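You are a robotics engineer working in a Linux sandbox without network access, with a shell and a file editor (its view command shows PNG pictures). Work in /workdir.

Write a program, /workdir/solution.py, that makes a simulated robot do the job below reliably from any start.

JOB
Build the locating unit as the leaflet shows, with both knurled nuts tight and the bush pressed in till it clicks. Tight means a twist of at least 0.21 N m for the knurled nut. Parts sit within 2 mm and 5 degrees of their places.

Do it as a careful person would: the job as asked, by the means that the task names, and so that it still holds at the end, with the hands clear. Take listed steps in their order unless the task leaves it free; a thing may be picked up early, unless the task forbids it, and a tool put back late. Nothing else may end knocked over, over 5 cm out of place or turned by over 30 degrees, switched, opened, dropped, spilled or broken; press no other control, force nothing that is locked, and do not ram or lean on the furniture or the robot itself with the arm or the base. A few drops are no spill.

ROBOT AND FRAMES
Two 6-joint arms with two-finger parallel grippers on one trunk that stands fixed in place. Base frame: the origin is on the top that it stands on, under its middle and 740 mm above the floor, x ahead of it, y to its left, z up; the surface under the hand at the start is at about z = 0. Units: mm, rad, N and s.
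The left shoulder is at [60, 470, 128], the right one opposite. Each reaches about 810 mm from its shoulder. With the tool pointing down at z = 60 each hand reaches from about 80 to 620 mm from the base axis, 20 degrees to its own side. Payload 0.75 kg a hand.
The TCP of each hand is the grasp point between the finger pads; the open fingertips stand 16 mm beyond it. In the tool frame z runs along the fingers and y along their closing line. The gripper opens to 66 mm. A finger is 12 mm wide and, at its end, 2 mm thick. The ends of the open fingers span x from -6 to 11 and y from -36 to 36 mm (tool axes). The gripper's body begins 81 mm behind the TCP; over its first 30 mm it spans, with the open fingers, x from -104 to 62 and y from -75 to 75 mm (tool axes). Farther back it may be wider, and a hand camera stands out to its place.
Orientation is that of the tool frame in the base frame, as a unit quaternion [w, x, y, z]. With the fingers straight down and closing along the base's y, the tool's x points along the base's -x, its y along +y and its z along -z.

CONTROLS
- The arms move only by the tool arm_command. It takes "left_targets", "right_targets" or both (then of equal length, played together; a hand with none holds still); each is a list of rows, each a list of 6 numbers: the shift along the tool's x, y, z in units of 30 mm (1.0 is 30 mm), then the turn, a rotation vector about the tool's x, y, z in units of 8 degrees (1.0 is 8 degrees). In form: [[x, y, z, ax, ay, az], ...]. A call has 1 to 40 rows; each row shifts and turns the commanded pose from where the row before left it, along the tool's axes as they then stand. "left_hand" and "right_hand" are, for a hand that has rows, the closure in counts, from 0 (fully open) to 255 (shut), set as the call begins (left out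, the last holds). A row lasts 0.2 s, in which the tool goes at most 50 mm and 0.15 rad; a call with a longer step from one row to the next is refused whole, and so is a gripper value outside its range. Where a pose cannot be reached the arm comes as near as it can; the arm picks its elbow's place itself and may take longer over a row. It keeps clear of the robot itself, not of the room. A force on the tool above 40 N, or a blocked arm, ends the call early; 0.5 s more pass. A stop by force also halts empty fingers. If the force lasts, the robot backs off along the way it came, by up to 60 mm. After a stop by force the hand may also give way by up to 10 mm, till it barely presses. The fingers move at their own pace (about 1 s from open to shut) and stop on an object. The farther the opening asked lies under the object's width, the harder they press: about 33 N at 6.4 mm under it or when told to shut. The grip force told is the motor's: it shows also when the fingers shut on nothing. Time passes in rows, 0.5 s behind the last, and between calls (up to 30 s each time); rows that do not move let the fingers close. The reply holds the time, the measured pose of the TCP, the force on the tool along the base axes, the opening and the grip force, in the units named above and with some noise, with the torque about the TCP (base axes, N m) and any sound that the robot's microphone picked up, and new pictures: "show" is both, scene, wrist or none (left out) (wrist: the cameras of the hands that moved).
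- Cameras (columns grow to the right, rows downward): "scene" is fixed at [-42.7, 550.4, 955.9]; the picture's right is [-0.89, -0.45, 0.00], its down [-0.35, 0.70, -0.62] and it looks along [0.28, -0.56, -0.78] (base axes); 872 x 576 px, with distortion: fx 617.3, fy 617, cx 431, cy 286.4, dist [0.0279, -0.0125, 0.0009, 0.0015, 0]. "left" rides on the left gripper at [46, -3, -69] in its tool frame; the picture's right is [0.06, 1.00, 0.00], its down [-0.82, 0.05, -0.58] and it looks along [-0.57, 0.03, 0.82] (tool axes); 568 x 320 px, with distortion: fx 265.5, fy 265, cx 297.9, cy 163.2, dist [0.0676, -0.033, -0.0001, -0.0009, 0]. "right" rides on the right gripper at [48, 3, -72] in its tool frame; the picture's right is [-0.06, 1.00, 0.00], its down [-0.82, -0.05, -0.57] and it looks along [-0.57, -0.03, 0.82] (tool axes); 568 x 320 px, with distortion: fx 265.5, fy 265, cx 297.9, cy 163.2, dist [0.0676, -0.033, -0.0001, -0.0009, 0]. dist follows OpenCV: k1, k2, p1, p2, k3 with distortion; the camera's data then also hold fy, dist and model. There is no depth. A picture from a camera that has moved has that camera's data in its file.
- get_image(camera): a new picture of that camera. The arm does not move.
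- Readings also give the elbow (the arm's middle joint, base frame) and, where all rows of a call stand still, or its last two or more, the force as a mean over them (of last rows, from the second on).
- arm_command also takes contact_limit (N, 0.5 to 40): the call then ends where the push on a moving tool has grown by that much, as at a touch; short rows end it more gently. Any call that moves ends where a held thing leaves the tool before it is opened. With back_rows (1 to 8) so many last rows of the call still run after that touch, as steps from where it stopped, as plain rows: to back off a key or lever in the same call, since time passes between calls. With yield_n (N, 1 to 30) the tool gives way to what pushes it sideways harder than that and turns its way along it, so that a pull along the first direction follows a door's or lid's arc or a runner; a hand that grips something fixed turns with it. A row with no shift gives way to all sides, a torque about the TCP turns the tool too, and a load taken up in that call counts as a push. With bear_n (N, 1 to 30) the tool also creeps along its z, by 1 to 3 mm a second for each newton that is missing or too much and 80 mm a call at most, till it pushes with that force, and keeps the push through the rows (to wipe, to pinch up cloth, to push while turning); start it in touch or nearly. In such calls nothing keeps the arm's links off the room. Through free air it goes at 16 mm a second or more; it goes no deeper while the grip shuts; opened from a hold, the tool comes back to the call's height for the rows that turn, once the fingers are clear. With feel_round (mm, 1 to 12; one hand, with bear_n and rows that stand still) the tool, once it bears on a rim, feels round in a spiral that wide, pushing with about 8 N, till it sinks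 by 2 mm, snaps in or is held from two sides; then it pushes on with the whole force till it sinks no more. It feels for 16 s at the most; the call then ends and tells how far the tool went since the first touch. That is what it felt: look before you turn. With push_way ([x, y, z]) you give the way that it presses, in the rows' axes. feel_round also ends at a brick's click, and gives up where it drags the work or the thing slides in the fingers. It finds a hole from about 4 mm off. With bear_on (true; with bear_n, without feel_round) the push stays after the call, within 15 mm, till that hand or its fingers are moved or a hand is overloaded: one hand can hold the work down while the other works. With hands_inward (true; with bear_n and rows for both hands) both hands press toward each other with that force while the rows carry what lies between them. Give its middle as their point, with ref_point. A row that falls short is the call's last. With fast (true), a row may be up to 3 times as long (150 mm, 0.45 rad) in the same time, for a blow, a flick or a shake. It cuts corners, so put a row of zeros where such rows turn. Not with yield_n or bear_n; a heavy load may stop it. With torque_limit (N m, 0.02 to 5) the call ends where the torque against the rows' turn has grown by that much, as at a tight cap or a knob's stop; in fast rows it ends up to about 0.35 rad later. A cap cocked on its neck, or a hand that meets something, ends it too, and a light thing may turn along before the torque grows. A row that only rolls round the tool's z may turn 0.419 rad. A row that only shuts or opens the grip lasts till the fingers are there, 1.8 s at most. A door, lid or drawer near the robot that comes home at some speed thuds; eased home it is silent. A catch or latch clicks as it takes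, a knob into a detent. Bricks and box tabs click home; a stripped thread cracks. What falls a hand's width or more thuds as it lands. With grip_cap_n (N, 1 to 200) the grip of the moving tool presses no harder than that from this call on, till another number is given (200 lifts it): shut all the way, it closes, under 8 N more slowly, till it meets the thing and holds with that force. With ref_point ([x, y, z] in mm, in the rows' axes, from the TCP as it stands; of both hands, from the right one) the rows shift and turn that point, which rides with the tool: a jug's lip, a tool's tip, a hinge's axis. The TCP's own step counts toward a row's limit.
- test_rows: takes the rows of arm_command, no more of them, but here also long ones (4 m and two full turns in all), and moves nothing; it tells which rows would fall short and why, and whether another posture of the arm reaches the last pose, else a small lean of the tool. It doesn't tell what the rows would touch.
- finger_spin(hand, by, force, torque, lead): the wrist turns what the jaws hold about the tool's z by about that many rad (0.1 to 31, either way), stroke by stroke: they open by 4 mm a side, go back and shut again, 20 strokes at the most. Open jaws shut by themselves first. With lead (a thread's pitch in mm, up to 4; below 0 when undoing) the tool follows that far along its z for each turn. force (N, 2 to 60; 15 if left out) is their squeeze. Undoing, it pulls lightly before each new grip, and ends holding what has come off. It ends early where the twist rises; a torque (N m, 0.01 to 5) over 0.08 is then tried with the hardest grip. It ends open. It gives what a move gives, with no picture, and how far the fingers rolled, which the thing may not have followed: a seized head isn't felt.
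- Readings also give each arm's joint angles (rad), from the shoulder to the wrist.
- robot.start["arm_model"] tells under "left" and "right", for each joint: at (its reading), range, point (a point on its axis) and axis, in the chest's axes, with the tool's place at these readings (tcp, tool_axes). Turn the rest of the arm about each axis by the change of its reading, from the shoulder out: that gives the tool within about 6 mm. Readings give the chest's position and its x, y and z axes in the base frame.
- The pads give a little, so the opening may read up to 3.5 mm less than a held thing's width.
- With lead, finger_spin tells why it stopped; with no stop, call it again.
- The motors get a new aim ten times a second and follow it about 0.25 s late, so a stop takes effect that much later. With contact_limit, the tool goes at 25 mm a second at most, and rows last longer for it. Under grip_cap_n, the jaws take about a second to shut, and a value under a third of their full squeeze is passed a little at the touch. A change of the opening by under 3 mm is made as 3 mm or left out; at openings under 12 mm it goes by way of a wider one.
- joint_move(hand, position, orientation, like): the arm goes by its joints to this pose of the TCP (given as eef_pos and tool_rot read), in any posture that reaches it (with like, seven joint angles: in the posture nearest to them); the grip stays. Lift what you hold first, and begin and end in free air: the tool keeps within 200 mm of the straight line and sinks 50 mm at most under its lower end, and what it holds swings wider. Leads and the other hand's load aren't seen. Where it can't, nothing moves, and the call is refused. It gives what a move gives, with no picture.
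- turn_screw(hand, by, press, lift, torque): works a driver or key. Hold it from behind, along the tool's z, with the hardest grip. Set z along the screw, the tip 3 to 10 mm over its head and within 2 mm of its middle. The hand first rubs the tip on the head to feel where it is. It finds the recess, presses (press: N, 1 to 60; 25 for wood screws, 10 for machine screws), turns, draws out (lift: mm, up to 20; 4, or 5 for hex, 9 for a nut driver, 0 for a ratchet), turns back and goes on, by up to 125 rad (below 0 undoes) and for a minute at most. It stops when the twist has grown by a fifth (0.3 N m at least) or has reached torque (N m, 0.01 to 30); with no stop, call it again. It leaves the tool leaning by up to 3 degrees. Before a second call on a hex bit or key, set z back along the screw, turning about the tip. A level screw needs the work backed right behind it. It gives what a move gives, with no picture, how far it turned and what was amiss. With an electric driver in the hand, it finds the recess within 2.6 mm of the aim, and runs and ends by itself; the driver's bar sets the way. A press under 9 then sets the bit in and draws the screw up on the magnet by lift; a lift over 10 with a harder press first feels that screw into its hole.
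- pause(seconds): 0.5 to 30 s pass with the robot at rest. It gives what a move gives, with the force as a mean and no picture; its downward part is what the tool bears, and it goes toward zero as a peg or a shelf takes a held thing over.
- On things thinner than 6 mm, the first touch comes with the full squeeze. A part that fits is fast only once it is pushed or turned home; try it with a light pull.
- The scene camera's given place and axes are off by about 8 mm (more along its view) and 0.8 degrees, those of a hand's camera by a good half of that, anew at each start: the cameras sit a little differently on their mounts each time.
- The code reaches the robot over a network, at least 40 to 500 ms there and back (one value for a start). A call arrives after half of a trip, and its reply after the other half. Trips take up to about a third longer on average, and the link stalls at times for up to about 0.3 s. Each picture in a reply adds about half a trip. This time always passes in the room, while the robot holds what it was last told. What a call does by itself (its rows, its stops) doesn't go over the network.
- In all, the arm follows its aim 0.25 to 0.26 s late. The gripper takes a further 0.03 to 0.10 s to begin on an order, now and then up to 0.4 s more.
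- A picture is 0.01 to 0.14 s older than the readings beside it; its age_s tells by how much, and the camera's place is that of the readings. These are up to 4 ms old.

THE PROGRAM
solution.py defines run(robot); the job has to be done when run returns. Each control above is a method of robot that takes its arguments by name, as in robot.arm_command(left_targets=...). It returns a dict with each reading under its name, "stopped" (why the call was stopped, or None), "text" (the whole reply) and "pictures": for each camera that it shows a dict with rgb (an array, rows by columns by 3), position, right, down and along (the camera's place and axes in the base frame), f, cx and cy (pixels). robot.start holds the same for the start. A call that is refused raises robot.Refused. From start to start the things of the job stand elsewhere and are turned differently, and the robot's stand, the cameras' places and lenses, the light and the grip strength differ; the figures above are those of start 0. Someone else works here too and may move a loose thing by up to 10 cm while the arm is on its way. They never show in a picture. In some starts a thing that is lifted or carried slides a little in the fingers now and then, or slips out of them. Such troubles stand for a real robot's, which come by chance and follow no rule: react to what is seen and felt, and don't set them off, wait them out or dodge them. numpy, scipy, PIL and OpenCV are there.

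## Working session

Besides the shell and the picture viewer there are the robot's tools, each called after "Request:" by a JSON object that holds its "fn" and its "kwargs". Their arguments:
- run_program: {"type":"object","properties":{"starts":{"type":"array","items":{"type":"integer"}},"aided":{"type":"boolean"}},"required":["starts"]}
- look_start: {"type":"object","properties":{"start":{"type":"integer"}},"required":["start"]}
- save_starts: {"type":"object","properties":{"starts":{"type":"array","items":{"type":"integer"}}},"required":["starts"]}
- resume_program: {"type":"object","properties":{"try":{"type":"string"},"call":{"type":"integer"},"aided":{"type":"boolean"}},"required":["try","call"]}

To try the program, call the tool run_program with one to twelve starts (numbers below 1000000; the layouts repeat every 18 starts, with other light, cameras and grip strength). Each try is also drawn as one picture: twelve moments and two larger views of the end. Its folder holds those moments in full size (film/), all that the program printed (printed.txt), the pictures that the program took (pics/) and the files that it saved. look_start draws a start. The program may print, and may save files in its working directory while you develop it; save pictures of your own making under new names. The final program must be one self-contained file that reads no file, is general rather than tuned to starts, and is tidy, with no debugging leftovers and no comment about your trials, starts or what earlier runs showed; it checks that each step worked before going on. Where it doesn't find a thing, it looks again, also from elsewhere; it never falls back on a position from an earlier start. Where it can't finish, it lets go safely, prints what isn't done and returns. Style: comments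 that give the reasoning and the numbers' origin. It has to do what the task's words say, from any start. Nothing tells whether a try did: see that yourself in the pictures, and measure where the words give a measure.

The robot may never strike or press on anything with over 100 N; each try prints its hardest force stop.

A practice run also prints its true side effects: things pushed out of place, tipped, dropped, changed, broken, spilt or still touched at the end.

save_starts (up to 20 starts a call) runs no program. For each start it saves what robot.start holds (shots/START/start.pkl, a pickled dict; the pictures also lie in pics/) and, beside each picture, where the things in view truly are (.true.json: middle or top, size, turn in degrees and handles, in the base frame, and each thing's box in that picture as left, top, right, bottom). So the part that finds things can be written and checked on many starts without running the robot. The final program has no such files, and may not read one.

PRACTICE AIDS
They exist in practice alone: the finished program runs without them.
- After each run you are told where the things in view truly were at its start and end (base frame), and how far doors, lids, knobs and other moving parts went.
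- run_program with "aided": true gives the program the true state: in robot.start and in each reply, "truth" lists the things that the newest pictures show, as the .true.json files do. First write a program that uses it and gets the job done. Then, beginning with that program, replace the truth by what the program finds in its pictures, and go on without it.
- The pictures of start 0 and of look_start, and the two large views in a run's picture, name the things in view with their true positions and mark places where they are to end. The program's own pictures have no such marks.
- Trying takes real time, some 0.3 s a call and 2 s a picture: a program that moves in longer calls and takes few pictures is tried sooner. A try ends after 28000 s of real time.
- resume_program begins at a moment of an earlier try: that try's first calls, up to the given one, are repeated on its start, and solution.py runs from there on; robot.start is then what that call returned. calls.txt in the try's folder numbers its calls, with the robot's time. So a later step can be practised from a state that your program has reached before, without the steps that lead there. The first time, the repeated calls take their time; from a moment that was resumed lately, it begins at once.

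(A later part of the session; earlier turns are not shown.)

```bash
cd /workdir; cat src/g_job.py
```

```text
# ---------------------------------------------------------------------------------------------- finding things

WANTED = {kind: 2 if kind in ('nut', 'washer', 'dowel') else 1 for kind in LANDMARKS + PARTS}
# The cells that a hand can reach, leaning by up to 65 degrees; behind the arms' feet the top ends.
REACH = np.min([np.linalg.norm((CELLS - SHOULDER[hand])[..., :2], axis=2) for hand in HANDS], axis=0)
WORK_AREA = (REACH > 120) & (REACH < 700) & (CELLS[..., 0] > np.where(abs(CELLS[..., 1]) < 400, -60, 100))


class Bench:
    """Both arms and what is known of the top in front of them."""

    def __init__(self, robot):
        self.world = World()
        self.arms = [Arm(robot, self.world, hand) for hand in HANDS]
        self.last_seen = {}

    @property
    def base(self):
        return self.world.all('base')[0]

    def use(self, arm):
        """One arm works at a time, with the other out of its way."""
        for other in self.arms:
            if other is not arm:
                other.park()
        return arm

    def missing(self, kinds):
        return [kind for kind in kinds if len(self.world.all(kind)) < WANTED[kind]]

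    def lose(self, part):
        self.last_seen[part.kind] = part.pose[:3, 3]
        self.world.drop(part)

    def view_from(self, arm, tools):
        """A view from the first of these poses that the arm can get to; or None."""
        for tool in itertools.islice(tools, 3):
            try:
                return self.use(arm).travel(tool, opening=66, look=True)
            except Trouble:
                for each in self.arms:
                    each.regain_track()
        return None

    def views_of(self, place, distance, tilt, turns, leeway=40):
        """Views of a place, taken as they are asked for: one for each turn of the nearer hand, then of the other."""
        for arm in sorted(self.arms, key=lambda arm: np.linalg.norm(SHOULDER[arm.hand] - place) + 0.2 * np.linalg.norm(arm.aim[:3, 3] - place)):
            for turn in turns:
                view = self.view_from(arm, arm.viewpoints(place, distance, tilt, turn, leeway))
                if view:
                    self.orient(view)
                    yield view

    def orient(self, view):
        """Corrects the arm's errors on the things that stand fast. Tells whether it saw one."""
        found = [self.world.track(view, landmark) for landmark in self.world.all('base') + self.world.all('board')]
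        self.world.note_bare_top(view)
        return any(found)

    def discover(self, view, kinds, astray=False):
        for kind in kinds:
            while self.missing([kind]) and (find := self.world.search(view, kind, astray)):
                self.world.enter(kind, *find)
                t, m = self.world.all(kind)[-1], find[0]  # dbg
                print(f'    found {kind} {t.pose[:3, 3].round()} up {t.shape.own[2, 2]:.1f} aslant {find[2] is ASLANT} q {m.quality:.2f} r {m.rims:.2f} c {m.colour:.2f} seen {m.seen:.2f} d {m.pose[2, 3]:.0f}')  # dbg

    def overlook(self):
        """Finds the big things from a height that clears the leaflet, wherever it stands."""
        for (swing, radius), arm in itertools.product(((50, 380), (30, 380), (65, 340), (45, 460), (10, 320), (40, 240)), self.arms[::-1]):
            if not self.missing(LANDMARKS):
                break
            turn = rot_z(swing * DEG * (1 if arm.hand == 'right' else -1))
            tool = pose(SHOULDER[arm.hand] + turn @ (radius, 0, 210), turn @ rot_y(-12 * DEG) @ DOWN)
            view = self.view_from(arm, [tool])
            if view:
                arm.find_fingers(view)
                self.orient(view)
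                self.discover(view, LANDMARKS)

    def calibrate(self, arm):
        """Finds the arm's errors from views of the base, or else of the board, and its camera's mount from its fingers."""
        seen = 0
        for landmark in self.world.all('base') + self.world.all('board'):
            for distance, tilt, turn in ((300, 15, 0), (250, 30, -65), (230, 5, -130), (230, 20, 0), (250, 30, 65), (230, 5, 130), (260, 15, -20)):
                view = self.view_from(arm, arm.viewpoints(landmark.pose[:3, 3] + (0, 0, BASE_TOP), distance, tilt, turn, 20))
                if view:
                    arm.find_fingers(view)
                    seen += self.orient(view)
            if seen >= 4:
                return

    def survey(self, kinds, near, turn, astray):
        """Looks where these kinds can be, first near a place, until none is missing or all has been seen."""
        cells = CELLS.reshape(-1, 3)
        fitting = np.any([list(map(bool, self.world.postures(kind, cells[:, :2], astray))) for kind in kinds], axis=0)
        unseen, weight = WORK_AREA & fitting.reshape(WORK_AREA.shape), np.exp(-np.linalg.norm(CELLS - near, axis=2) / 250)
        views = 0
        while self.missing(kinds) and unseen.any() and views < 25:
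            farthest = min(450, *map(sight, self.missing(kinds)))
            place = cells[(cv2.GaussianBlur(unseen * weight, (0, 0), 3) * unseen).argmax()]
            unseen &= np.linalg.norm(CELLS - place, axis=2) > 65
            for view in itertools.islice(self.views_of(place + (0, 0, 20), 0.68 * farthest, 20, [turn], 160), 1):
                self.world.review(view)
                self.discover(view, kinds, astray)
                unseen &= ~self.world.shown(view, farthest)
                views += 1

    def confirm(self, kinds):
        """Looks from other sides at the parts that were seen only once."""
        for part in self.world.loose(kinds):
            views = self.views_of(apply(part.pose, part.shape.skin.mean(0)), 210, 30, (70, -70))
            while part.credit == 1 and (view := next(views, None)):
                self.world.review(view)

    def find(self, kinds, near, astray=False):
        """Searches in rounds, each from another side; the later ones also take parts that aren't where they are kept."""
        for turn, anywhere in ((0, astray), (80, astray), (-80, True), (140, True)):
            self.survey(kinds, near, turn, anywhere)
            self.confirm([kind for kind in kinds if kind in PARTS])

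    def prepare(self):
        """Calibrates both arms and finds everything, so that no hand comes low near something unknown."""
        for arm in self.arms:
            arm.regain_track()
            arm.follow(arm.upright_path(arm.aim, 330))
        self.overlook()
        self.find(['base', 'board'], np.array([300, 0, 0]))
        if self.missing(['base', 'board']):
            raise Stuck('the base plate and the parts board were not both found')
        for arm in self.arms:
            self.calibrate(arm)
        self.find(ON_BOARD, self.world.all('board')[0].pose[:3, 3])
        self.find([kind for kind in PARTS if kind not in ON_BOARD], self.base.pose[:3, 3])


# ---------------------------------------------------------------------------------------------- the job

# How well a part's pose in the hand is known before a picture of it.
IN_HAND = np.array([0.8, 0.4, 0.8, 0.6 * DEG, 0.8 * DEG, 0.6 * DEG])
# A nut starts on the thread 9 mm over its seat and goes down by 1.5 mm a turn.
THREAD, PITCH = 9.0, 1.5
# Twists as read, which is with up to 0.08 N m of the wrist's own friction. Over SEATED the nut bears on its washer.
# It is turned to the higher of TIGHT; the lower, still over the 0.21 N m asked, will do where the fingers slip.
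SEATED, TIGHT = 0.15, (0.3, 0.42)


class Step:
    """A part's seat in the base's frame, and the height of its underside where it first meets the unit."""

    def __init__(self, kind, y, seat, entry):
        self.kind, self.entry, self.part, self.done = kind, entry, None, False
        self.rise = self.twist = 0.0    # of a nut: how far it has yet to go, and the last twist on it
        self.seat = pose((0, y, seat), rot_z(np.pi / 2))


def leaflet_steps(side):
    """The leaflet's order; the green shim is spare. Of each pair, the one on the given side comes first."""
    return ([Step('dowel', y * DOWEL_Y, 4, BASE_TOP) for y in (side, -side)]
            + [Step(kind, 0, seat, STUD_TOP) for kind, seat in (('riser', 24), ('blue shim', 54), ('red shim', 59), ('retainer', 62))]
            + [Step('washer', y * STUD_Y, 76, STUD_TOP) for y in (side, -side)]
            + [Step('nut', y * STUD_Y, 80, STUD_TOP) for y in (side, -side)]
            + [Step('bush', 0, 63, 76), Step('ring', 0, 80, 80), Step('pin', 0, 65, 92)])


class Job(Bench):
    def __init__(self, robot):
        super().__init__(robot)
        self.steps = leaflet_steps(1)

    def prepare(self):
        """Pairs are begun on the side away from the parts board, so that no part is carried over its twin."""
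        super().prepare()
        self.steps = leaflet_steps(1 if apply(inverse(self.base.pose), self.world.all('board')[0].pose[:3, 3])[1] < 0 else -1)

    def seat(self, step):
        """Where a part belongs. The last three line up with the retainer, which has some play on the dowels."""
        retainers = [each.part for each in self.steps if each.done and each.kind == 'retainer']
        shift = retainers[0].local[:2, 3] if step.kind in ('bush', 'ring', 'pin') else (0, 0)
        return self.base.pose @ pose((*shift, 0)) @ step.seat

    def orient_on_unit(self, view):
        for thing in [self.base] + [step.part for step in self.steps if step.done][-4:]:
            self.world.track(view, thing)

    # ---- taking and setting down

    def take(self, part, plan):
        """Picks a part up, with two close looks at it on the way, as someone may have moved it."""
        arm, grip = self.use(plan.arm), plan.grip
        frame = part.shape.own @ pose(rotation=rot_z(plan.take_turn))
        hold = frame @ grip.tool(plan.lean)
        arm.tried.append(part.pose @ hold)
        for height in (90, 40):
            target = arm.within_reach(raised(part.pose @ hold, height))
            view = arm.travel(target, opening=grip.opening, look=True) if height == 90 else arm.approach(target, look=True)
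            self.world.fade(part, 1, spread(1, 0, 0, 1))
            if not self.world.track(view, part):
                self.lose(part)
                raise Trouble('it is not where it was')
        arm.learn()
        arm.approach(raised(part.pose @ hold, 25), beyond=17)
        arm.learn()
        arm.glide(part.pose @ hold)
        arm.follow([], opening=0)
        arm.follow([])
        arm.grip = grip
        if not arm.holding:
            self.lose(part)
            arm.follow([], opening=min(max(arm.width + 8, grip.opening), 66))
            raise Trouble('the fingers have not closed on it')
        # The fingers have centred the part and squared it to themselves; along them it is where it was.
        meant = inverse(grip.tool(plan.lean))
        slip = between(meant, inverse(arm.tool.pose) @ part.pose @ frame) * (1, 0, 1, 0, 1, 0)
        self.world.put(part, moved(meant, slip), np.zeros(6), arm.tool)
        self.world.fade(part, 1, IN_HAND, grip.pinch)
        arm.held, arm.bias, part.shape = part, np.zeros(6), SHAPES[part.kind]
        arm.glide(raised(arm.aim, 25))
        self.check_hold(arm, arm.glide(arm.within_reach(raised(arm.aim, 20)), 8, look=True))

    def check_hold(self, arm, view):
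        if not arm.holding:
            raise Trouble('it has slipped out')
        self.world.track_held(view, arm.held, arm.grip.pinch)

    @staticmethod
    def tool_for(arm, place):
        """The tool's pose that brings the held part to a place."""
        return place @ inverse(arm.held.local)

    def set_down(self, arm, place):
        """Puts the held part on the top. One that is laid on its side may roll, so it has to be found again."""
        part = arm.held
        self.check_hold(arm, arm.travel(arm.within_reach(raised(self.tool_for(arm, place), 30)), look=True))
        arm.approach(raised(self.tool_for(arm, place), 8))
        arm.learn()
        arm.glide(raised(self.tool_for(arm, place), -1.5), 2)
        arm.follow([], opening=arm.grip.width + 12)
        arm.held = None
        self.world.put(part, pose((*part.pose[:2, 3], 0), rot_z(heading(part.pose[:3, 0]))), spread(2, 0.3, 0.2, 3))
        if place[2, 2] < 0.9:
            self.lose(part)
        arm.glide(arm.within_reach(raised(arm.aim, 40)), 6)

    def put_aside(self, arm):
        """Sets the held part down on a free spot, upright if the hand can do that."""
        part, solids = arm.held, self.world.solids(without=[arm.held])
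        ways = [shape.own @ pose(rotation=rot_z(turn)) for shape in [part.shape] + TOPPLED.get(part.kind, []) for turn in (0, np.pi)]
        turns = heading(part.pose[:3, 0]) + np.array([0, 30, -30, 60, -60, 90]) * DEG
        for way, spot, turn in itertools.product(ways, free_spots(self.world, part, arm.aim[:3, 3])[:150], turns):
            place = pose(spot, rot_z(turn)) @ way
            tool = self.tool_for(arm, place)
            if (min(ease(arm.hand, arm.reading_for(raised(tool, up))) for up in (0, 45)) > 0.1
                    and arm.room(raised(tool, 5), arm.width + PLAY, solids) > 1):
                return self.set_down(arm, place)
        raise Trouble(f'there is no room to set the {part.kind} down')

    @staticmethod
    def withdraw(arm, opening, **options):
        """Opens the hand and lifts it into free air."""
        if opening:
            arm.follow([], opening=opening)
        view = arm.glide(arm.within_reach(raised(arm.aim, 35)), 5, **options)
        arm.regain_track()
        return view

    # ---- putting a part in

    def watch(self, arm, view):
        """Measures the held part and the unit in one view."""
        self.check_hold(arm, view)
        self.orient_on_unit(view)

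    def insert(self, arm, step, turn):
        """Lines the held part up over its seat and lowers it in."""
        part, level = arm.held, step.seat[2, 3]

        def seat(height):
            return self.tool_for(arm, raised(self.seat(step), height - level) @ pose(rotation=rot_z(turn)))

        self.watch(arm, arm.travel(arm.within_reach(seat(step.entry + 35)), look=True))
        arm.learn()
        arm.tried.append(seat(level))
        for _ in range(4):
            # Each move ends about a millimetre off by chance; the chamfers take up to 1.5 mm.
            for allowed in (0.7, 0.9, 1.1, 1.3, 1.5):
                self.watch(arm, arm.approach(seat(step.entry + 5), look=True))
                arm.learn()
                miss = between(seat(step.entry + 5) @ part.local, part.pose)
                print(f'    over the seat, off by {miss[:3].round(2)} mm {(miss[3:] / DEG).round(2)} deg')  # dbg
                if np.linalg.norm(miss[:2]) < allowed and np.linalg.norm(miss[3:]) < 1.5 * DEG:
                    break
            # The part is let go a little early where the fingers would meet the unit.
            solids, last = self.world.solids(without=[part]), step.entry - 3.5 if step.kind == 'nut' else level - 1.5
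            while arm.room(seat(last), arm.width + 1, solids) < 0.8 and last < step.entry:
                last += 0.5
            # The arm is soft, so a part that catches shows as the hand staying behind.
            for height in [*np.arange(step.entry - 5, last + 3, -10), last]:
                arm.glide(seat(height))
                print(f'    lowered to {height:.1f}, lag {part.pose[2, 3] - height:.2f}, off {between(seat(height) @ part.local, part.pose)[:2].round(2)}', arm.reply[arm.hand + '_contact_force'])  # dbg
                for radius in (1.5, 2.5):
                    if part.pose[2, 3] > height + 3.5:
                        self.wiggle(arm, radius)
                        print(f'    wiggled, lag {part.pose[2, 3] - height:.2f}')  # dbg
                if part.pose[2, 3] > height + 5:
                    break
            self.watch(arm, arm.look())
            miss = between(self.seat(step) @ pose(rotation=rot_z(turn)), part.pose)
            print(f'    end: part at {miss.round(3)}')  # dbg
            if miss[2] + level < last + 5 and np.linalg.norm(miss[:2]) < 2:
                return
            arm.glide(seat(step.entry + 12))
        raise Trouble('it does not go in')

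    @staticmethod
    def wiggle(arm, radius):
        """Circles the tool while it bears lightly, so that the part's chamfer finds the hole."""
        centre = arm.aim
        poses = [pose(radius * np.array([np.cos(a), np.sin(a), 0])) @ centre for a in np.arange(9) * np.pi / 4]
        arm.follow([arm.reading_for(each) for each in poses + [centre]])

    def leave_on_unit(self, arm, step):
        step.part, arm.held = arm.held, None
        step.rise, step.twist = THREAD if step.kind == 'nut' else 0.0, 0.0
        self.world.put(step.part, raised(step.seat, step.rise), spread(0.5, 1, 1, 0.5), self.base)

    def rise_of(self, step, view):
        """How high a part sits over its seat: 0 once a view shows it down, and None if it isn't there at all."""
        part, depth, hanging = step.part, step.entry - step.seat[2, 3], []
        for view in itertools.chain([view] if view else [], self.views_of(self.seat(step)[:3, 3] + (0, 0, depth / 2), 175, 35, (60, -60))):
            self.orient_on_unit(view)
            found = []
            for rise in np.arange(0, depth + 6, 6):
                self.world.put(part, raised(step.seat, rise), spread(0.6, 3, 2, 0.7), self.base)
                match = self.world.match(view, part)
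                if match.convincing:
                    found.append((match.merit + 0.1 * (rise == 0), view.camera.pose @ match.pose))
            if found:
                where = max(found, key=lambda entry: entry[0])[1]
                miss = between(self.seat(step), where)
                print('    seated at', miss[:3].round(2), (miss[3:] / DEG).round(1))  # dbg
                # One view tells the height to some 2 mm, while a part that has caught hangs 6 mm high or more.
                if miss[2] < 4 and np.linalg.norm(miss[3:5]) < 4 * DEG:
                    self.world.put(part, step.seat, spread(0.4, 1.5 if step.kind == 'bush' else 0.2, 1 if step.kind == 'dowel' else 0.3, 0.5), self.base)
                    self.world.track(view, part)
                    return 0.0
                hanging.append(inverse(self.base.pose) @ where)
            else:  # dbg
                print('    not seen on its seat')  # dbg
            if len(hanging) == 2:
                self.world.put(part, hanging[1], spread(1, 2, 2, 1), self.base)
                return max(hanging[1][2, 3] - step.seat[2, 3], 4)
        self.world.put(part, step.seat, spread(0.5, 1, 1, 0.5), self.base)
        return None

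    def check_seat(self, step, view=None, allowed=0.0):
        """Makes sure that a part has gone down. One that hangs too high counts as loose again."""
        part, rise = step.part, self.rise_of(step, view)
        if rise is not None and rise <= allowed:
            return rise
        step.part = None
        if rise is None:
            self.lose(part)
            raise Trouble('it is not on its seat')
        self.world.put(part, part.pose, spread(1, 2, 2, 1))
        raise Trouble('it has not gone down')

    # ---- work on a part that is in

    def best_tool(self, step, hold, roll):
        """An arm and its pose for work on a seated part, given the tool's pose on it."""
        solids, options = self.world.solids(without=[step.part]), []
        leans = [0] if step.kind == 'nut' else np.arange(0, 31, 3) * DEG
        for arm, lean, turn in itertools.product(self.arms, leans, np.arange(0, 360, 10) * DEG):
            out = heading(self.seat(step)[:2, 3] - SHOULDER[arm.hand][:2])
            tool = pose(self.seat(step)[:3, 3], rot_z(out) @ rot_y(-lean) @ rot_z(turn)) @ hold
            readings = np.array([arm.reading_for(raised(tool, up)) for up in (0, 26)])
            margin = ease(arm.hand, readings).min()
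            if margin > 0:
                away = np.linalg.norm(arm.aim[:3, 3] - tool[:3, 3]) > 150
                cost = lean / (3 * DEG) + abs(readings[0, 5] - roll) + 2 * away + 4 * max(0, 0.25 - margin)
                options.append((cost + 15 * max(0, BENT + 0.1 - readings[0, 2]), arm, tool))
        for _, arm, tool in sorted(options, key=lambda option: option[0]):
            if arm.room(raised(tool, 3), 42 if step.kind == 'nut' else 19, solids) > 2:
                return self.use(arm), tool
        raise Trouble('no hand reaches it on the unit')

    @staticmethod
    def come_over(arm, tool, opening):
        """Brings the open hand down on a pose, from wherever it is."""
        if np.linalg.norm(arm.aim[:2, 3] - tool[:2, 3]) > 6 or abs(arm.reading_for(tool) - arm.goal).max() > 0.4:
            arm.travel(arm.within_reach(raised(tool, 35)), opening=opening)
        arm.approach(raised(tool, 5), opening=opening)
        arm.learn()

    @staticmethod
    def spin(arm, step):
        """One stroke on a nut, with the full grip, as it works its way out of a light one. Tells whether it is tight."""
        start, twists = arm.joints.reading[5], []
        if step.twist > SEATED:
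            arm.follow([], opening=0)
        else:
            # A stop comes a quarter of a second late, so the last turns are made slowly.
            with suppress(Trouble):
                arm.roll(STROKE, 0.4 if step.rise > 2.4 else 0.16, opening=0, torque_limit=0.2)
            step.rise = max(step.rise - (arm.joints.reading[5] - start) * PITCH / (2 * np.pi), 0)
            print(f'    twist {arm.twist:.2f} q6 {arm.joints.reading[5]:.2f} w {arm.width} rise {step.rise:.1f}')  # dbg
            if arm.width < GRIPS['nut'][0] - 6:
                raise Trouble('the fingers have lost it')
            if arm.on_track and arm.twist < SEATED:
                return False
        # On the washer the twist grows by about 1 N m a radian; it is read after each small turn.
        while arm.goal[5] < 2.92 and (len(twists) < 3 or max(twists[-2:]) > SEATED):
            arm.roll(arm.goal[5] + 0.05, wait=0)
            twists.append(arm.twist)
            print(f'    twist {arm.twist:.2f} q6 {arm.joints.reading[5]:.3f} goal {arm.goal[5]:.3f} w {arm.width}')  # dbg
            if sum(twists[-2:]) > 2 * TIGHT[1] or sum(twist > TIGHT[0] for twist in twists) >= 6:
                return True
        step.twist = max(twists[-2:], default=arm.twist)
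        return False

    def regrip(self, arm, step):
        """Opens on a nut, rolls back and looks at it. Tells whether the hand is still well placed for a stroke."""
        arm.relax(self.seat(step) @ self.nut_hold(step))
        view = arm.roll(-STROKE, wait=3, opening=42, look=True)
        self.orient_on_unit(view)
        self.world.put(step.part, raised(step.seat, step.rise), spread(0.4, 2.5, 0.7, 0.5), self.base)
        # A nut that is plainly higher than its turns suggest has been late to take on the thread.
        found = self.world.match(view, step.part).convincing  # dbg
        if self.world.track(view, step.part) and between(step.seat, step.part.local)[2] > step.rise + 3:
            step.rise = between(step.seat, step.part.local)[2] - 1
        miss = between(arm.tool.pose, self.seat(step) @ self.nut_hold(step))
        print(f'    stroke: found {found} nut at {between(step.seat, step.part.local).round(2)} tool miss {miss[:3].round(1)}')  # dbg
        return np.linalg.norm(miss[:2]) < 4 and abs(miss[2]) < 4.5

    @staticmethod
    def nut_hold(step):
        """The fingertips end 4 mm over the nut's foot, so that the pads cover its knurl."""
        return pose((0, 0, step.rise + 20), DOWN)

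    def tighten(self, step, arm):
        """Screws a nut down, stroke by stroke; an arm that has just put it on makes the first."""
        for _ in range(14):
            if not arm:
                arm, tool = self.best_tool(step, self.nut_hold(step), -STROKE)
                self.come_over(arm, tool, 42)
                arm.glide(tool)
                arm.relax(tool)
            if self.spin(arm, step):
                # The twist has shown that it is there, whether or not a view does.
                if self.rise_of(step, self.withdraw(arm, 42, look=True)):
                    raise Trouble('it has got tight over its seat')
                return
            if not arm.on_track:
                self.withdraw(arm, 42)
                arm = None
            elif not self.regrip(arm, step):
                arm = None
        raise Trouble('it does not get tight')

    @property
    def clicked(self):
        return any(sound in arm.heard for arm in self.arms for sound in ('snap', 'click'))

    def press(self, step):
        """Presses on the bush's flange with the tips of the fingers until it snaps in, which takes some 26 N."""
        # Each 3 mm past the touch add some 4 N. Should friction in the reading bring the robot's force stop too
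        # early, longer strides carry a little past it.
        for stride in (3, 9, 18):
            if self.clicked:
                return
            arm, tool = self.best_tool(step, pose((0, 0, 17), DOWN) @ pose((-3, 0, -15.5)), 0)
            self.come_over(arm, raised(tool, 6), 19.5)
            with suppress(Trouble):
                for depth in range(0, 40, stride):
                    arm.glide(raised(tool, -depth), stride / 2 if depth else 2)
                    print('    press', depth, (arm.tool.pose[:3, 3] - tool[:3, 3]).round(2), arm.reply[arm.hand + '_contact_force'], arm.heard)  # dbg
                    if self.clicked:
                        break
                arm.glide(raised(tool, 10), 5)
            self.withdraw(arm, None)
        if not self.clicked:
            raise Trouble('it has not clicked')

    # ---- the steps

    def fetch(self, step):
        """Brings a part to its seat and gives the arm that holds it there; or None if it was set down on the way."""
        if self.missing([step.kind]):
            self.find([step.kind], self.last_seen.get(step.kind, self.base.pose[:3, 3]), astray=True)
        if self.missing([step.kind]):
            raise Stuck(f'a {step.kind} was not found')
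        place, depth = self.seat(step), step.entry - step.seat[2, 3]
        plans = {part: plan_for(self.world, self.arms, part, place, depth) for part in self.world.loose([step.kind])}
        part, plan = min(plans.items(), key=lambda entry: entry[1].cost)
        if not plan.arm:
            self.lose(part)
            raise Trouble('no hand can take it as it seems to lie')
        print(f'  {step.kind}: {plan.arm.hand} arm, lean {plan.lean / DEG:.0f}, cost {plan.cost:.1f}, shift {plan.grip.pinch[0, 3]}', '' if plan.place is place else 'by way of the top')  # dbg
        self.take(part, plan)
        if plan.place is not place:
            return self.set_down(plan.arm, plan.place @ pose(rotation=rot_z(plan.put_turn)))
        self.insert(plan.arm, step, plan.put_turn)
        self.leave_on_unit(plan.arm, step)
        return plan.arm

    def finish(self, step, arm):
        """Checks a part that has been put in, and tightens or presses it. The arm, if any, still holds it."""
        if step.kind == 'nut':
            if not arm:
                step.rise = self.check_seat(step, allowed=THREAD + 3)
            self.tighten(step, arm)
        else:
            self.check_seat(step, arm and self.withdraw(arm, arm.grip.width + 12, look=True))
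        if step.kind == 'bush':
            self.press(step)
        step.done = True

    def recover(self, step=None):
        """After trouble, brings each hand into free air with nothing in it."""
        for arm in self.arms:
            if arm.held and not arm.holding:
                # What slips out over its seat may well have dropped into it.
                if step and np.linalg.norm((arm.held.pose - self.seat(step))[:2, 3]) < 8:
                    self.leave_on_unit(arm, step)
                else:
                    self.lose(arm.held)
                    arm.held = None
            if arm.aim[2, 3] < 160 or not arm.on_track:
                self.withdraw(arm, None if arm.held else min(arm.width + 10, 66))
            if arm.held:
                self.put_aside(arm)

    def do(self, step):
        troubled = False
        for arm in self.arms:
            arm.tried = []
        for _ in range(12):
            try:
                if troubled:
                    self.recover(step)
                troubled = False
                arm = None if step.part else self.fetch(step)
                if step.part:
                    return self.finish(step, arm)
            except Trouble as trouble:
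                print(f'{step.kind}: {trouble}')
                troubled = True
        raise Stuck(f'the {step.kind} could not be fitted')

    def leave(self):
        """Sets down what is held and takes both hands out of the way."""
        for _ in range(3):
            try:
                self.recover()
                for arm in self.arms:
                    arm.park()
                return
            except Trouble as trouble:
                print(f'Clearing the hands: {trouble}')


def run(robot):
    job = Job(robot)
    try:
        job.prepare()
        for step in job.steps:
            job.do(step)
        print('The locating unit is built.')
    except (Trouble, Stuck) as reason:
        print(f'Stopped, as {reason}. Not done:', ', '.join(step.kind for step in job.steps if not step.done))
    job.leave()
```

```bash
cd /workdir; cat src/e_arm.py
```

```text
# ---------------------------------------------------------------------------------------------- moving an arm

ROW = np.repeat([30, 8 * DEG], 3)    # the units of arm_command's rows


class Trouble(Exception):
    """A step can't go on as planned, but may be tried again."""


class Stuck(Exception):
    """The job can't be finished."""


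def quaternion_matrix(q):
    w, axis = q[0], np.array(q[1:], float)
    return cv2.Rodrigues(unit(axis) * 2 * np.arctan2(np.linalg.norm(axis), w))[0]


def camera_pose(picture):
    u, _, v = np.linalg.svd(np.array([picture['right'], picture['down'], picture['along']]).T)
    return pose(picture['position'], u @ v)


def gripper_points(width):
    """Points on the gripper (tool frame) and the room that each needs. The fingertips' corners come first."""
    points = []
    # The fingers taper: their depth, their span in x, and their inner and outer faces from the opening.
    for z, low, high, inner, outer in ((15.5, -6, 9, 0, 2.5), (8, -6, 11, 0, 5.5), (0, -7, 12, 1, 9), (-9, -10, 14, 2, 13),
                                       (-18, -13, 16, 3, 18), (-30, -18, 22, 4, 30), (-45, -22, 25, 6, 40), (-62, -24, 25, 6, 42)):
        points += [(x, side * (width / 2 + y), z, 0 if z > -20 else 4)
                   for side in (-1, 1) for y in (inner, outer) for x in (low, (low + high) / 2, high)]
    points += [(x, y, -81, 10) for x in (-28, 0, 28) for y in np.linspace(-75, 75, 9)]
    points += [(x, y, -71, 10) for x in (42, 60) for y in (-18, 0, 18)]
    points += [(x, y, -94, 10) for x in (-104, -85, -65, -45) for y in (-20, 0, 20)]
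    points += [(x, 0, z, 35) for x, z in ((-85, -120), (-40, -130), (30, -115), (0, -160), (0, -200))]
    return np.array(points, float)


# With the elbow straighter than this, the joints' friction alone reads as 30 N and nears the robot's force stop.
BENT = 0.78


def ease(hand, q):
    """How far joint readings are from the nearest limit, in rad; below zero they are out of bounds.

    The ranges are those of arm_model, less a margin for friction. The elbow must stay bent, the wrist off
    its singular straight, and the robot refuses to swing an arm more than 77 degrees toward its mast.
    """
    waist = (-75.5 * DEG, 1.2) if hand == 'left' else (-1.2, 75.5 * DEG)
    low, high = np.array([waist, (-1.6, 1.17), (0.55, 2.9), (-2.0, 2.0), (0.3, 2.12), (-2.97, 2.97)]).T
    return np.minimum(q - low, high - q).min(-1)


class Arm:
    """Moves one arm to true poses and keeps its part of the filter up to date."""

    # What the joint offsets leave unexplained; it changes over some 150 mm of travel.
    SLACK = spread(0.4, 0.5, 0.12, 0.12)

    def __init__(self, robot, world, hand):
        self.robot, self.world, self.hand = robot, world, hand
        self.joints = world.put(Joints(hand), np.eye(4), np.array([2, 2, 2, 3, 3, 5]) * DEG)
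        self.tool = world.put(Thing(), np.eye(4), self.SLACK, self.joints)
        mount = inverse(self._read_pose(robot.start)) @ camera_pose(robot.start['pictures'][hand])
        self.camera = world.put(Thing(), mount, spread(4.5, 9, 0.45, 0.45), self.tool)
        self.joints.reading = joints_for(hand, self._read_pose(robot.start))
        self.held, self.grip, self.heard = None, None, ''
        self.tried = []    # tool poses that have failed in the present step
        self.note(robot.start)
        self._lose_track()

    def _read_pose(self, reply):
        return pose(reply[self.hand + '_eef_pos'], quaternion_matrix(reply[self.hand + '_tool_rot']))

    def note(self, reply):
        """Takes in a reply's readings."""
        reading = joints_for(self.hand, self._read_pose(reply))
        way = np.abs(reading - self.joints.reading) @ (450, 450, 300, 150, 150, 50) / 150
        keep = np.exp(-way / 2)
        self.tool.local = moved(np.eye(4), keep * between(np.eye(4), self.tool.local))
        self.world.fade(self.tool, keep, np.sqrt(1 - keep ** 2) * self.SLACK)
        self.world.fade(self.joints, 1, np.full(6, 0.02 * DEG * np.sqrt(way)))
        self.joints.reading, self.reply, self.width = reading, reply, reply[self.hand + '_width']
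        self.heard += str(reply.get('heard') or '')

    def _lose_track(self):
        """Rows add to the commanded pose, which can't be read; some calls change it by an unknown amount."""
        self.goal, self.command, self.on_track = self.joints.reading, self._read_pose(self.reply), False
        self.way, self.bias = np.zeros(6), self._friction(self.goal)[0]

    def regain_track(self):
        """A joint move to where the arm is sets the commanded pose outright. For free air only."""
        if not self.on_track:
            place, rotation = (list(self.reply[self.hand + name]) for name in ('_eef_pos', '_tool_rot'))
            like = list(self.reply[self.hand + '_joint angles'])
            try:
                reply = self.robot.joint_move(hand=self.hand, position=place, orientation=rotation, like=like)
            except self.robot.Refused:
                return
            self._lose_track()
            self.on_track = not reply['stopped']
            self.note(reply)

    def reading_for(self, tool):
        return (joints_for(self.hand, tool @ inverse(self.tool.local)) - self.joints.offsets + np.pi) % (2 * np.pi) - np.pi

    def pose_at(self, reading):
        return forward(self.hand, reading + self.joints.offsets) @ self.tool.local

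    @property
    def aim(self):
        """Where the tool is meant to be."""
        return self.pose_at(self.goal)

    @property
    def holding(self):
        """The pads give by up to 3.5 mm; fingers that are closer than that have lost their part."""
        return -5 < self.width - self.grip.width < 2

    def _friction(self, q):
        """How far each joint sags under gravity, and how far friction makes it trail; fitted to test moves."""
        _, points, tool = links(self.hand, q)
        elbow, wrist, hand = (np.hypot(*(p - SHOULDER[self.hand])[:2]) for p in (points[2], points[3], tool[:3, 3] - 100 * tool[:3, 2]))
        moment = 9.81e-3 * (0.5 * elbow * np.sign(q[1] + ELBOW_OFFSET) + 0.5 * wrist + 0.9 * hand)
        return np.array([0, 3.2 * moment, 6, 0, 3, 0]) * 1e-3, np.array([2.5, 1.9 * moment + 4.5, 6.5, 3, 3, 3]) * 1e-3

    def follow(self, path, opening=None, look=False, **options):
        """Leads the joints through a list of readings, a row or more for each. Gives a view if asked."""
        commands = []
        for q in path:
            self.way = np.where(abs(q - self.goal) > 4e-4, np.sign(q - self.goal), self.way)
            sag, trail = self._friction(q)
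            self.goal = q
            commands.append(q - sag + self.way * trail + self.bias)
        rows, last = [], joints_for(self.hand, self.command)
        for q in commands:
            # A row that only rolls the wrist may be nearly three times as long as another.
            most = 0.41 if abs(q - last)[:5].max() < 1e-7 else 0.14
            for count in itertools.count(int(abs(q - last).max() / 0.41) + 1):
                poses = [self.command] + [forward(self.hand, last + (q - last) * (i + 1) / count) for i in range(count)]
                steps = np.array([between(a, b) for a, b in zip(poses, poses[1:])])
                if np.linalg.norm(steps[:, :3], axis=1).max() < 40 and np.linalg.norm(steps[:, 3:], axis=1).max() < most:
                    break
            rows += (steps / ROW).round(6).tolist()
            self.command, last = poses[-1], q
        rows += [[0.0] * 6] * (2 if look else 1)
        if opening is not None:
            options[self.hand + '_hand'] = int(np.clip(round(255 * (1 - opening / 66.4)), 0, 255))
        for first in range(0, len(rows), 40):
            show = 'wrist' if look and first + 40 >= len(rows) else 'none'
            try:
                reply = self.robot.arm_command(**{self.hand + '_targets': rows[first:first + 40]}, show=show, **options)
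            except self.robot.Refused as refusal:
                reply = dict(self.reply, stopped=str(refusal))
            self.note(reply)
            if reply['stopped'] or 'out of reach' in reply['text']:
                self._lose_track()
                raise Trouble(f"the {self.hand} arm was stopped: {reply['stopped'] or 'out of reach'}")
        return self._view(reply) if look else None

    def _view(self, reply):
        view = self.world.view(reply['pictures'][self.hand], self.camera)
        view.mask_fingers(inverse(self.camera.local), self.width)
        return view

    def find_fingers(self, view):
        """Corrects the camera's mount on the fingers. Only a clean fit counts, as they have inner edges too."""
        self.world.track(view.with_fingers(), self.tool, fingers(self.width), quality=0.87)
        view.mask_fingers(inverse(self.camera.local), self.width)

    def look(self):
        return self.follow([], look=True)

    def line(self, start, end, step):
        """Readings along a straight line between two tool poses."""
        twist = between(start, end)
        count = int(max(np.linalg.norm(twist[:3]), 300 * np.linalg.norm(twist[3:])) / step) + 1
        return [self.reading_for(moved(start, twist * (i + 1) / count)) for i in range(count)]

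    def glide(self, target, step=3, **options):
        return self.follow(self.line(self.aim, target, step), **options)

    def approach(self, target, beyond=0, **options):
        """Comes down on a pose from 14 mm over it, and on by so much.

        Where a joint sticks depends on how it came, so each is brought in over a fresh stroke and always the
        same way; the error that is left then repeats itself and can be taken out.
        """
        over = self.reading_for(raised(target, 14))
        run_up = np.where(self.reading_for(target) - over < -2e-3, -1, 1) * np.array([6, 0, 0, 12, 0, 12]) * 1e-3
        path = self.line(self.aim, self.pose_at(over - run_up), 15) + [over - run_up, over - run_up / 2, over]
        return self.follow(path + self.line(raised(target, 14), raised(target, -beyond), 3.5), **options)

    def learn(self):
        """Takes out most of the error that the last move in free air has left; the rest of it is chance."""
        self.bias = self.bias + 0.7 * np.clip(self.goal - self.joints.reading, -0.025, 0.025)

    def relax(self, tool):
        """Aims at a pose with no allowance for friction: the joints stay put, and give way alike to all sides."""
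        self.goal = np.r_[self.reading_for(tool)[:5], self.goal[5]]
        self.way[:5], self.bias = 0, np.zeros(6)

    def roll(self, angle, pace=0.4, wait=1, **options):
        """Rolls the wrist to a reading by so much a row, after some rows in which the fingers can move."""
        angles = np.linspace(self.goal[5], angle, int(abs(angle - self.goal[5]) / pace) + 2)[1:]
        return self.follow([self.goal] * wait + [np.r_[self.goal[:5], each] for each in angles], **options)

    @property
    def twist(self):
        """The torque against a clockwise roll. It comes from the roll's own motor, which has little friction."""
        return -np.dot(self.reply[self.hand + '_wrist_torque'], self._read_pose(self.reply)[:3, 2])

    def room(self, tool, width, solids, cargo=None):
        """The least free room around the gripper, and around what it holds, at a pose."""
        points = gripper_points(width) if cargo is None else np.vstack([gripper_points(width), cargo])
        places = apply(tool, points[:, :3])
        return (np.minimum(solids.distance(places), places[:, 2] + 2) - points[:, 3]).min()

    def near_turret(self, tool):
        """The robot refuses no pose farther than this from the arm's foot; that was mapped with test_rows."""
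        return np.linalg.norm(tool[:2, 3] - SHOULDER[self.hand][:2]) < 225 and tool[2, 3] < 135

    def admits(self, tool):
        """Whether the robot lets the hand come down to a pose, with 6 mm to spare toward the turret."""
        if not self.near_turret(tool):
            return True
        nearer = pose(6 * unit((SHOULDER[self.hand] - tool[:3, 3]) * (1, 1, 0))) @ tool
        over, *down = (self.reading_for(raised(nearer, up)) for up in (130, 45, -3))
        poses = [forward(self.hand, q) for q in [*np.linspace(joints_for(self.hand, self.command), over, 6), *down]]
        rows = [(between(a, b) / ROW).round(6).tolist() for a, b in zip(poses, poses[1:])]
        try:
            return 'fall short' not in self.robot.test_rows(**{self.hand + '_targets': rows})['text']
        except self.robot.Refused:
            return False

    def within_reach(self, tool):
        """The pose itself, or the same place with the tool leaning out as far as keeps the elbow bent."""
        out = tool[:2, 3] - SHOULDER[self.hand][:2]
        for lean in np.arange(0, 50, 2) * DEG:
            leant = pose(tool[:3, 3], cv2.Rodrigues(np.r_[unit(out)[::-1] * (1, -1), 0] * lean)[0] @ tool[:3, :3])
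            reading = self.reading_for(leant)
            if reading[2] > BENT - 0.08 and reading[4] < 2.1:
                break
        return leant

    def upright_path(self, tool, height):
        """Readings from a pose straight up to a height."""
        rises = np.linspace(0, max(height - tool[2, 3], 0), int(max(height - tool[2, 3], 0) / 18) + 2)
        return [self.reading_for(self.within_reach(raised(tool, rise))) for rise in rises]

    def travel(self, target, **options):
        """Goes up, across and down to a pose, at the lowest height that keeps well clear of everything."""
        solids, cargo = self.world.solids(without=[self.held]), None
        if self.held:
            edges = apply(self.held.local, self.held.shape.fixed_edges[::4, :3])
            cargo = np.c_[edges, np.zeros(len(edges))]
        width, routes = max(self.width, options.get('opening', 0)), []
        for height, tuck in itertools.product((0, 110, 140, 170, 200, 240, 290), (0, 0.5)):
            up, down = self.upright_path(self.aim, height), self.upright_path(target, height)[::-1]
            # Tucking the arm in on the way takes the hand past the leaflet.
            count = int((abs(down[0] - up[-1]) * (500, 500, 400, 250, 250, 240)).max() / 30) + 2
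            shares = np.linspace(0, 1, count)[:, None]
            across = up[-1] + shares * (down[0] - up[-1]) + tuck * np.sin(np.pi * shares) * (0, -0.6, 0.6, 0, 0, 0)
            finer = np.vstack([across, (across[1:] + across[:-1]) / 2])
            path = up + list(across[1:-1]) + down
            tools = [self.pose_at(q) for q in finer]
            if ease(self.hand, np.array(path)).min() > min(ease(self.hand, self.goal), 0) - 0.03 and not any(map(self.near_turret, tools)):
                routes.append((min(self.room(tool, width, solids, cargo) for tool in tools), path))
                if routes[-1][0] > 18:
                    break
        room, path = max(routes, key=lambda route: route[0], default=(0, None))
        if room < 4:
            raise Trouble(f'the {self.hand} arm has no free way')
        self.bias = np.zeros(6)
        return self.follow([q for before, q in zip([self.goal] + path, path) if abs(q - before).max() > 1e-4], **options)

    def park(self):
        """Out to the arm's own side, clear of the other arm."""
        side = 1 if self.hand == 'left' else -1
        target = pose(SHOULDER[self.hand] + (210, side * 110, 200), rot_z(side * 0.48) @ DOWN)
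        if np.linalg.norm(self.aim[:3, 3] - target[:3, 3]) > 40:
            self.travel(target)

    def viewpoints(self, target, distance, tilt, turn, leeway=40):
        """Tool poses that show a place over the fingertips, the best first.

        They keep near a distance, a tilt from straight above and a turn of the hand, the last within its leeway.
        """
        options = np.array(list(itertools.product(range(-leeway, leeway + 1, 20), (0, 12, 24), range(-30, 36, 5), (0, 35, 70))))
        turns, tilts, leans, farther = options[np.argsort(abs(options) @ (1 / 40, 1 / 10, 1 / 15, 1 / 30), kind='stable')].T
        out = heading(np.array(target[:2]) - SHOULDER[self.hand][:2])
        # The line of sight that passes over the fingertips lies 19 degrees off the tool's axis.
        rotations = rot_z(out) @ rot_y(-leans * DEG) @ rot_z((turn + turns) * DEG) @ rot_y((19 - tilt - tilts) * DEG) @ DOWN
        ahead = self.camera.local[:3, 3] + np.outer(distance + farther, rot_y(-19 * DEG)[:, 2])
        tools = pose(target - np.einsum('nij,nj->ni', rotations, ahead), rotations)
        readings, solids = self.reading_for(tools), self.world.solids(without=[self.held])
        return (tool for tool in tools[(ease(self.hand, readings) > 0.03) & (readings[:, 2] > BENT)]
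                if not self.near_turret(tool) and self.room(tool, 66, solids) > 25)
```

```bash
cd /workdir; grep -n -A45 "  nut: " runs/016_start5/verbose.txt | head -120; cat runs/016_start5/printed.txt | tail -30
```

```text
137:[226 708s]   nut: right arm, lean 0, cost 5.6, shift 0.0 by way of the top
138:[239 741s]   nut: left arm, lean 0, cost 0.7, shift 0.0 
139-[250 779s]     over the seat, off by [-0.    0.23  1.64] mm [ 0.25 -0.16  0.32] deg
140-[251 781s]     lowered to 86.5, lag 2.93, off [-0.63 -0.18] [1.6, -3.6, 13.6]
141-[252 782s]     end: part at [-0.42 -0.04  9.73  0.    0.   -0.  ]
142-[253 786s]     twist 0.03 q6 2.80 w 28.2 rise 7.7
143-[254 791s]     stroke: found True nut at [-0.42 -0.29  8.44  0.01  0.    0.  ] tool miss [-0.1 -0.2  5.1]
144-[257 799s]     twist 0.09 q6 2.79 w 28.8 rise 6.4
145-[258 804s]     stroke: found True nut at [-0.42 -0.2   7.22  0.01  0.01  0.  ] tool miss [ 0.  -0.9  2.4]
146-[259 808s]     twist 0.11 q6 2.79 w 28.2 rise 5.1
147-[260 812s]     stroke: found True nut at [-0.42 -0.3   5.75  0.01  0.01  0.  ] tool miss [-0.6  0.8  3.3]
148-[261 816s]     twist 0.12 q6 2.79 w 29.1 rise 3.7
149-[262 821s]     stroke: found True nut at [-0.35 -0.13  4.42  0.01  0.01  0.  ] tool miss [-1.6 -0.   3.7]
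150-[263 825s]     twist 0.06 q6 2.79 w 28.5 rise 2.4
151-[264 829s]     stroke: found True nut at [-0.44 -0.21  3.12  0.    0.01  0.  ] tool miss [-0.9 -0.2  4. ]
152-[265 838s]     twist 0.04 q6 2.79 w 28.2 rise 1.0
153-[266 842s]     stroke: found True nut at [-0.31 -0.14  1.73  0.01  0.01  0.  ] tool miss [-1.5  0.3  4.2]
154-[267 848s]    !! arm_command stopped in row 24 (left hand): the torque grew by the amount asked; the commanded pose is now the measured one stopped in row 24 (left hand): the torque grew by the amount asked; the commanded pose is now the measured one
155-[267 848s]     twist -0.16 q6 0.61 w 28.8 rise 0.2
156-[268 850s]     twist 0.39 q6 0.613 goal 0.657 w 28.8
157-[269 850s]     twist 0.37 q6 0.668 goal 0.707 w 28.8
158-[270 851s]     twist 0.21 q6 0.728 goal 0.757 w 28.5
159-[271 852s]     twist 0.22 q6 0.778 goal 0.807 w 28.2
160-[272 853s]     twist 0.28 q6 0.825 goal 0.857 w 27.9
161-[273 854s]     twist 0.34 q6 0.869 goal 0.907 w 27.9
162-[274 855s]     twist 0.42 q6 0.920 goal 0.957 w 27.9
163-[275 856s]     twist 0.38 q6 0.964 goal 1.007 w 27.9
164-[276 857s]     twist 0.12 q6 1.031 goal 1.057 w 27.3
165-[277 858s]     twist 0.13 q6 1.081 goal 1.107 w 27.0
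166-[284 876s]    !! arm_command stopped in row 14 (left hand): the force on the tool passed its limit at 41 N (the readings are from after the stop); the commanded pose is now the measured one stopped in row 14 (left hand): the force on the tool passed its limit at 41 N (the readings are from after the stop); the commanded pose is now the measured one
167-[284 876s]     twist 0.04 q6 -0.87 w 0.0 rise 0.0
168-[284 876s] nut: the fingers have lost it
169-[288 882s]     seated at [0.25 0.26 0.59] [ 0.8 -0.2  0. ]
170-[292 895s]    !! arm_command stopped in row 15 (left hand): the held thing left the tool; the commanded pose is now the measured one stopped in row 15 (left hand): the held thing left the tool; the commanded pose is now the measured one
171-[292 895s]     twist -0.04 q6 -0.65 w 0.0 rise 0.0
172-[292 895s] nut: the fingers have lost it
173-[296 901s]     seated at [0.04 0.22 0.58] [ 0.8 -0.3  0. ]
174-[300 914s]    !! arm_command stopped in row 14 (left hand): the force on the tool passed its limit at 42 N (the readings are from after the stop); the commanded pose is now the measured one stopped in row 14 (left hand): the force on the tool passed its limit at 42 N (the readings are from after the stop); the commanded pose is now the measured one
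175-[300 914s]     twist -0.05 q6 -1.00 w 0.0 rise 0.0
176-[300 914s] nut: the fingers have lost it
177-[304 919s]     seated at [0.16 0.28 0.66] [ 0.6 -0.4  0. ]
178-[308 932s]    !! arm_command stopped in row 15 (left hand): the held thing left the tool; the commanded pose is now the measured one stopped in row 15 (left hand): the held thing left the tool; the commanded pose is now the measured one
179-[308 932s]     twist -0.04 q6 -0.63 w 0.0 rise 0.0
180-[308 932s] nut: the fingers have lost it
181-[312 939s]     seated at [0.07 0.05 0.46] [ 0.8 -0.3  0. ]
182-[316 952s]    !! arm_command stopped in row 17 (left hand): the force on the tool passed its limit at 57 N (the readings are from after the stop); the commanded pose is now the measured one stopped in row 17 (left hand): the force on the tool passed its limit at 57 N (the readings are from after the stop); the commanded pose is now the measured one
183-[316 952s]     twist -0.03 q6 -0.51 w 4.3 rise 0.0
[58] prepared at 270 s []
[284] nut: the fingers have lost it
[292] nut: the fingers have lost it
[300] nut: the fingers have lost it
[308] nut: the fingers have lost it
[316] nut: the fingers have lost it
[324] nut: the fingers have lost it
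[332] nut: the fingers have lost it
[340] nut: the fingers have lost it
[348] nut: the fingers have lost it
[356] nut: the fingers have lost it
[364] nut: the fingers have lost it
[364] STOPPED the nut could not be fitted
[368] cpu 57 s
```

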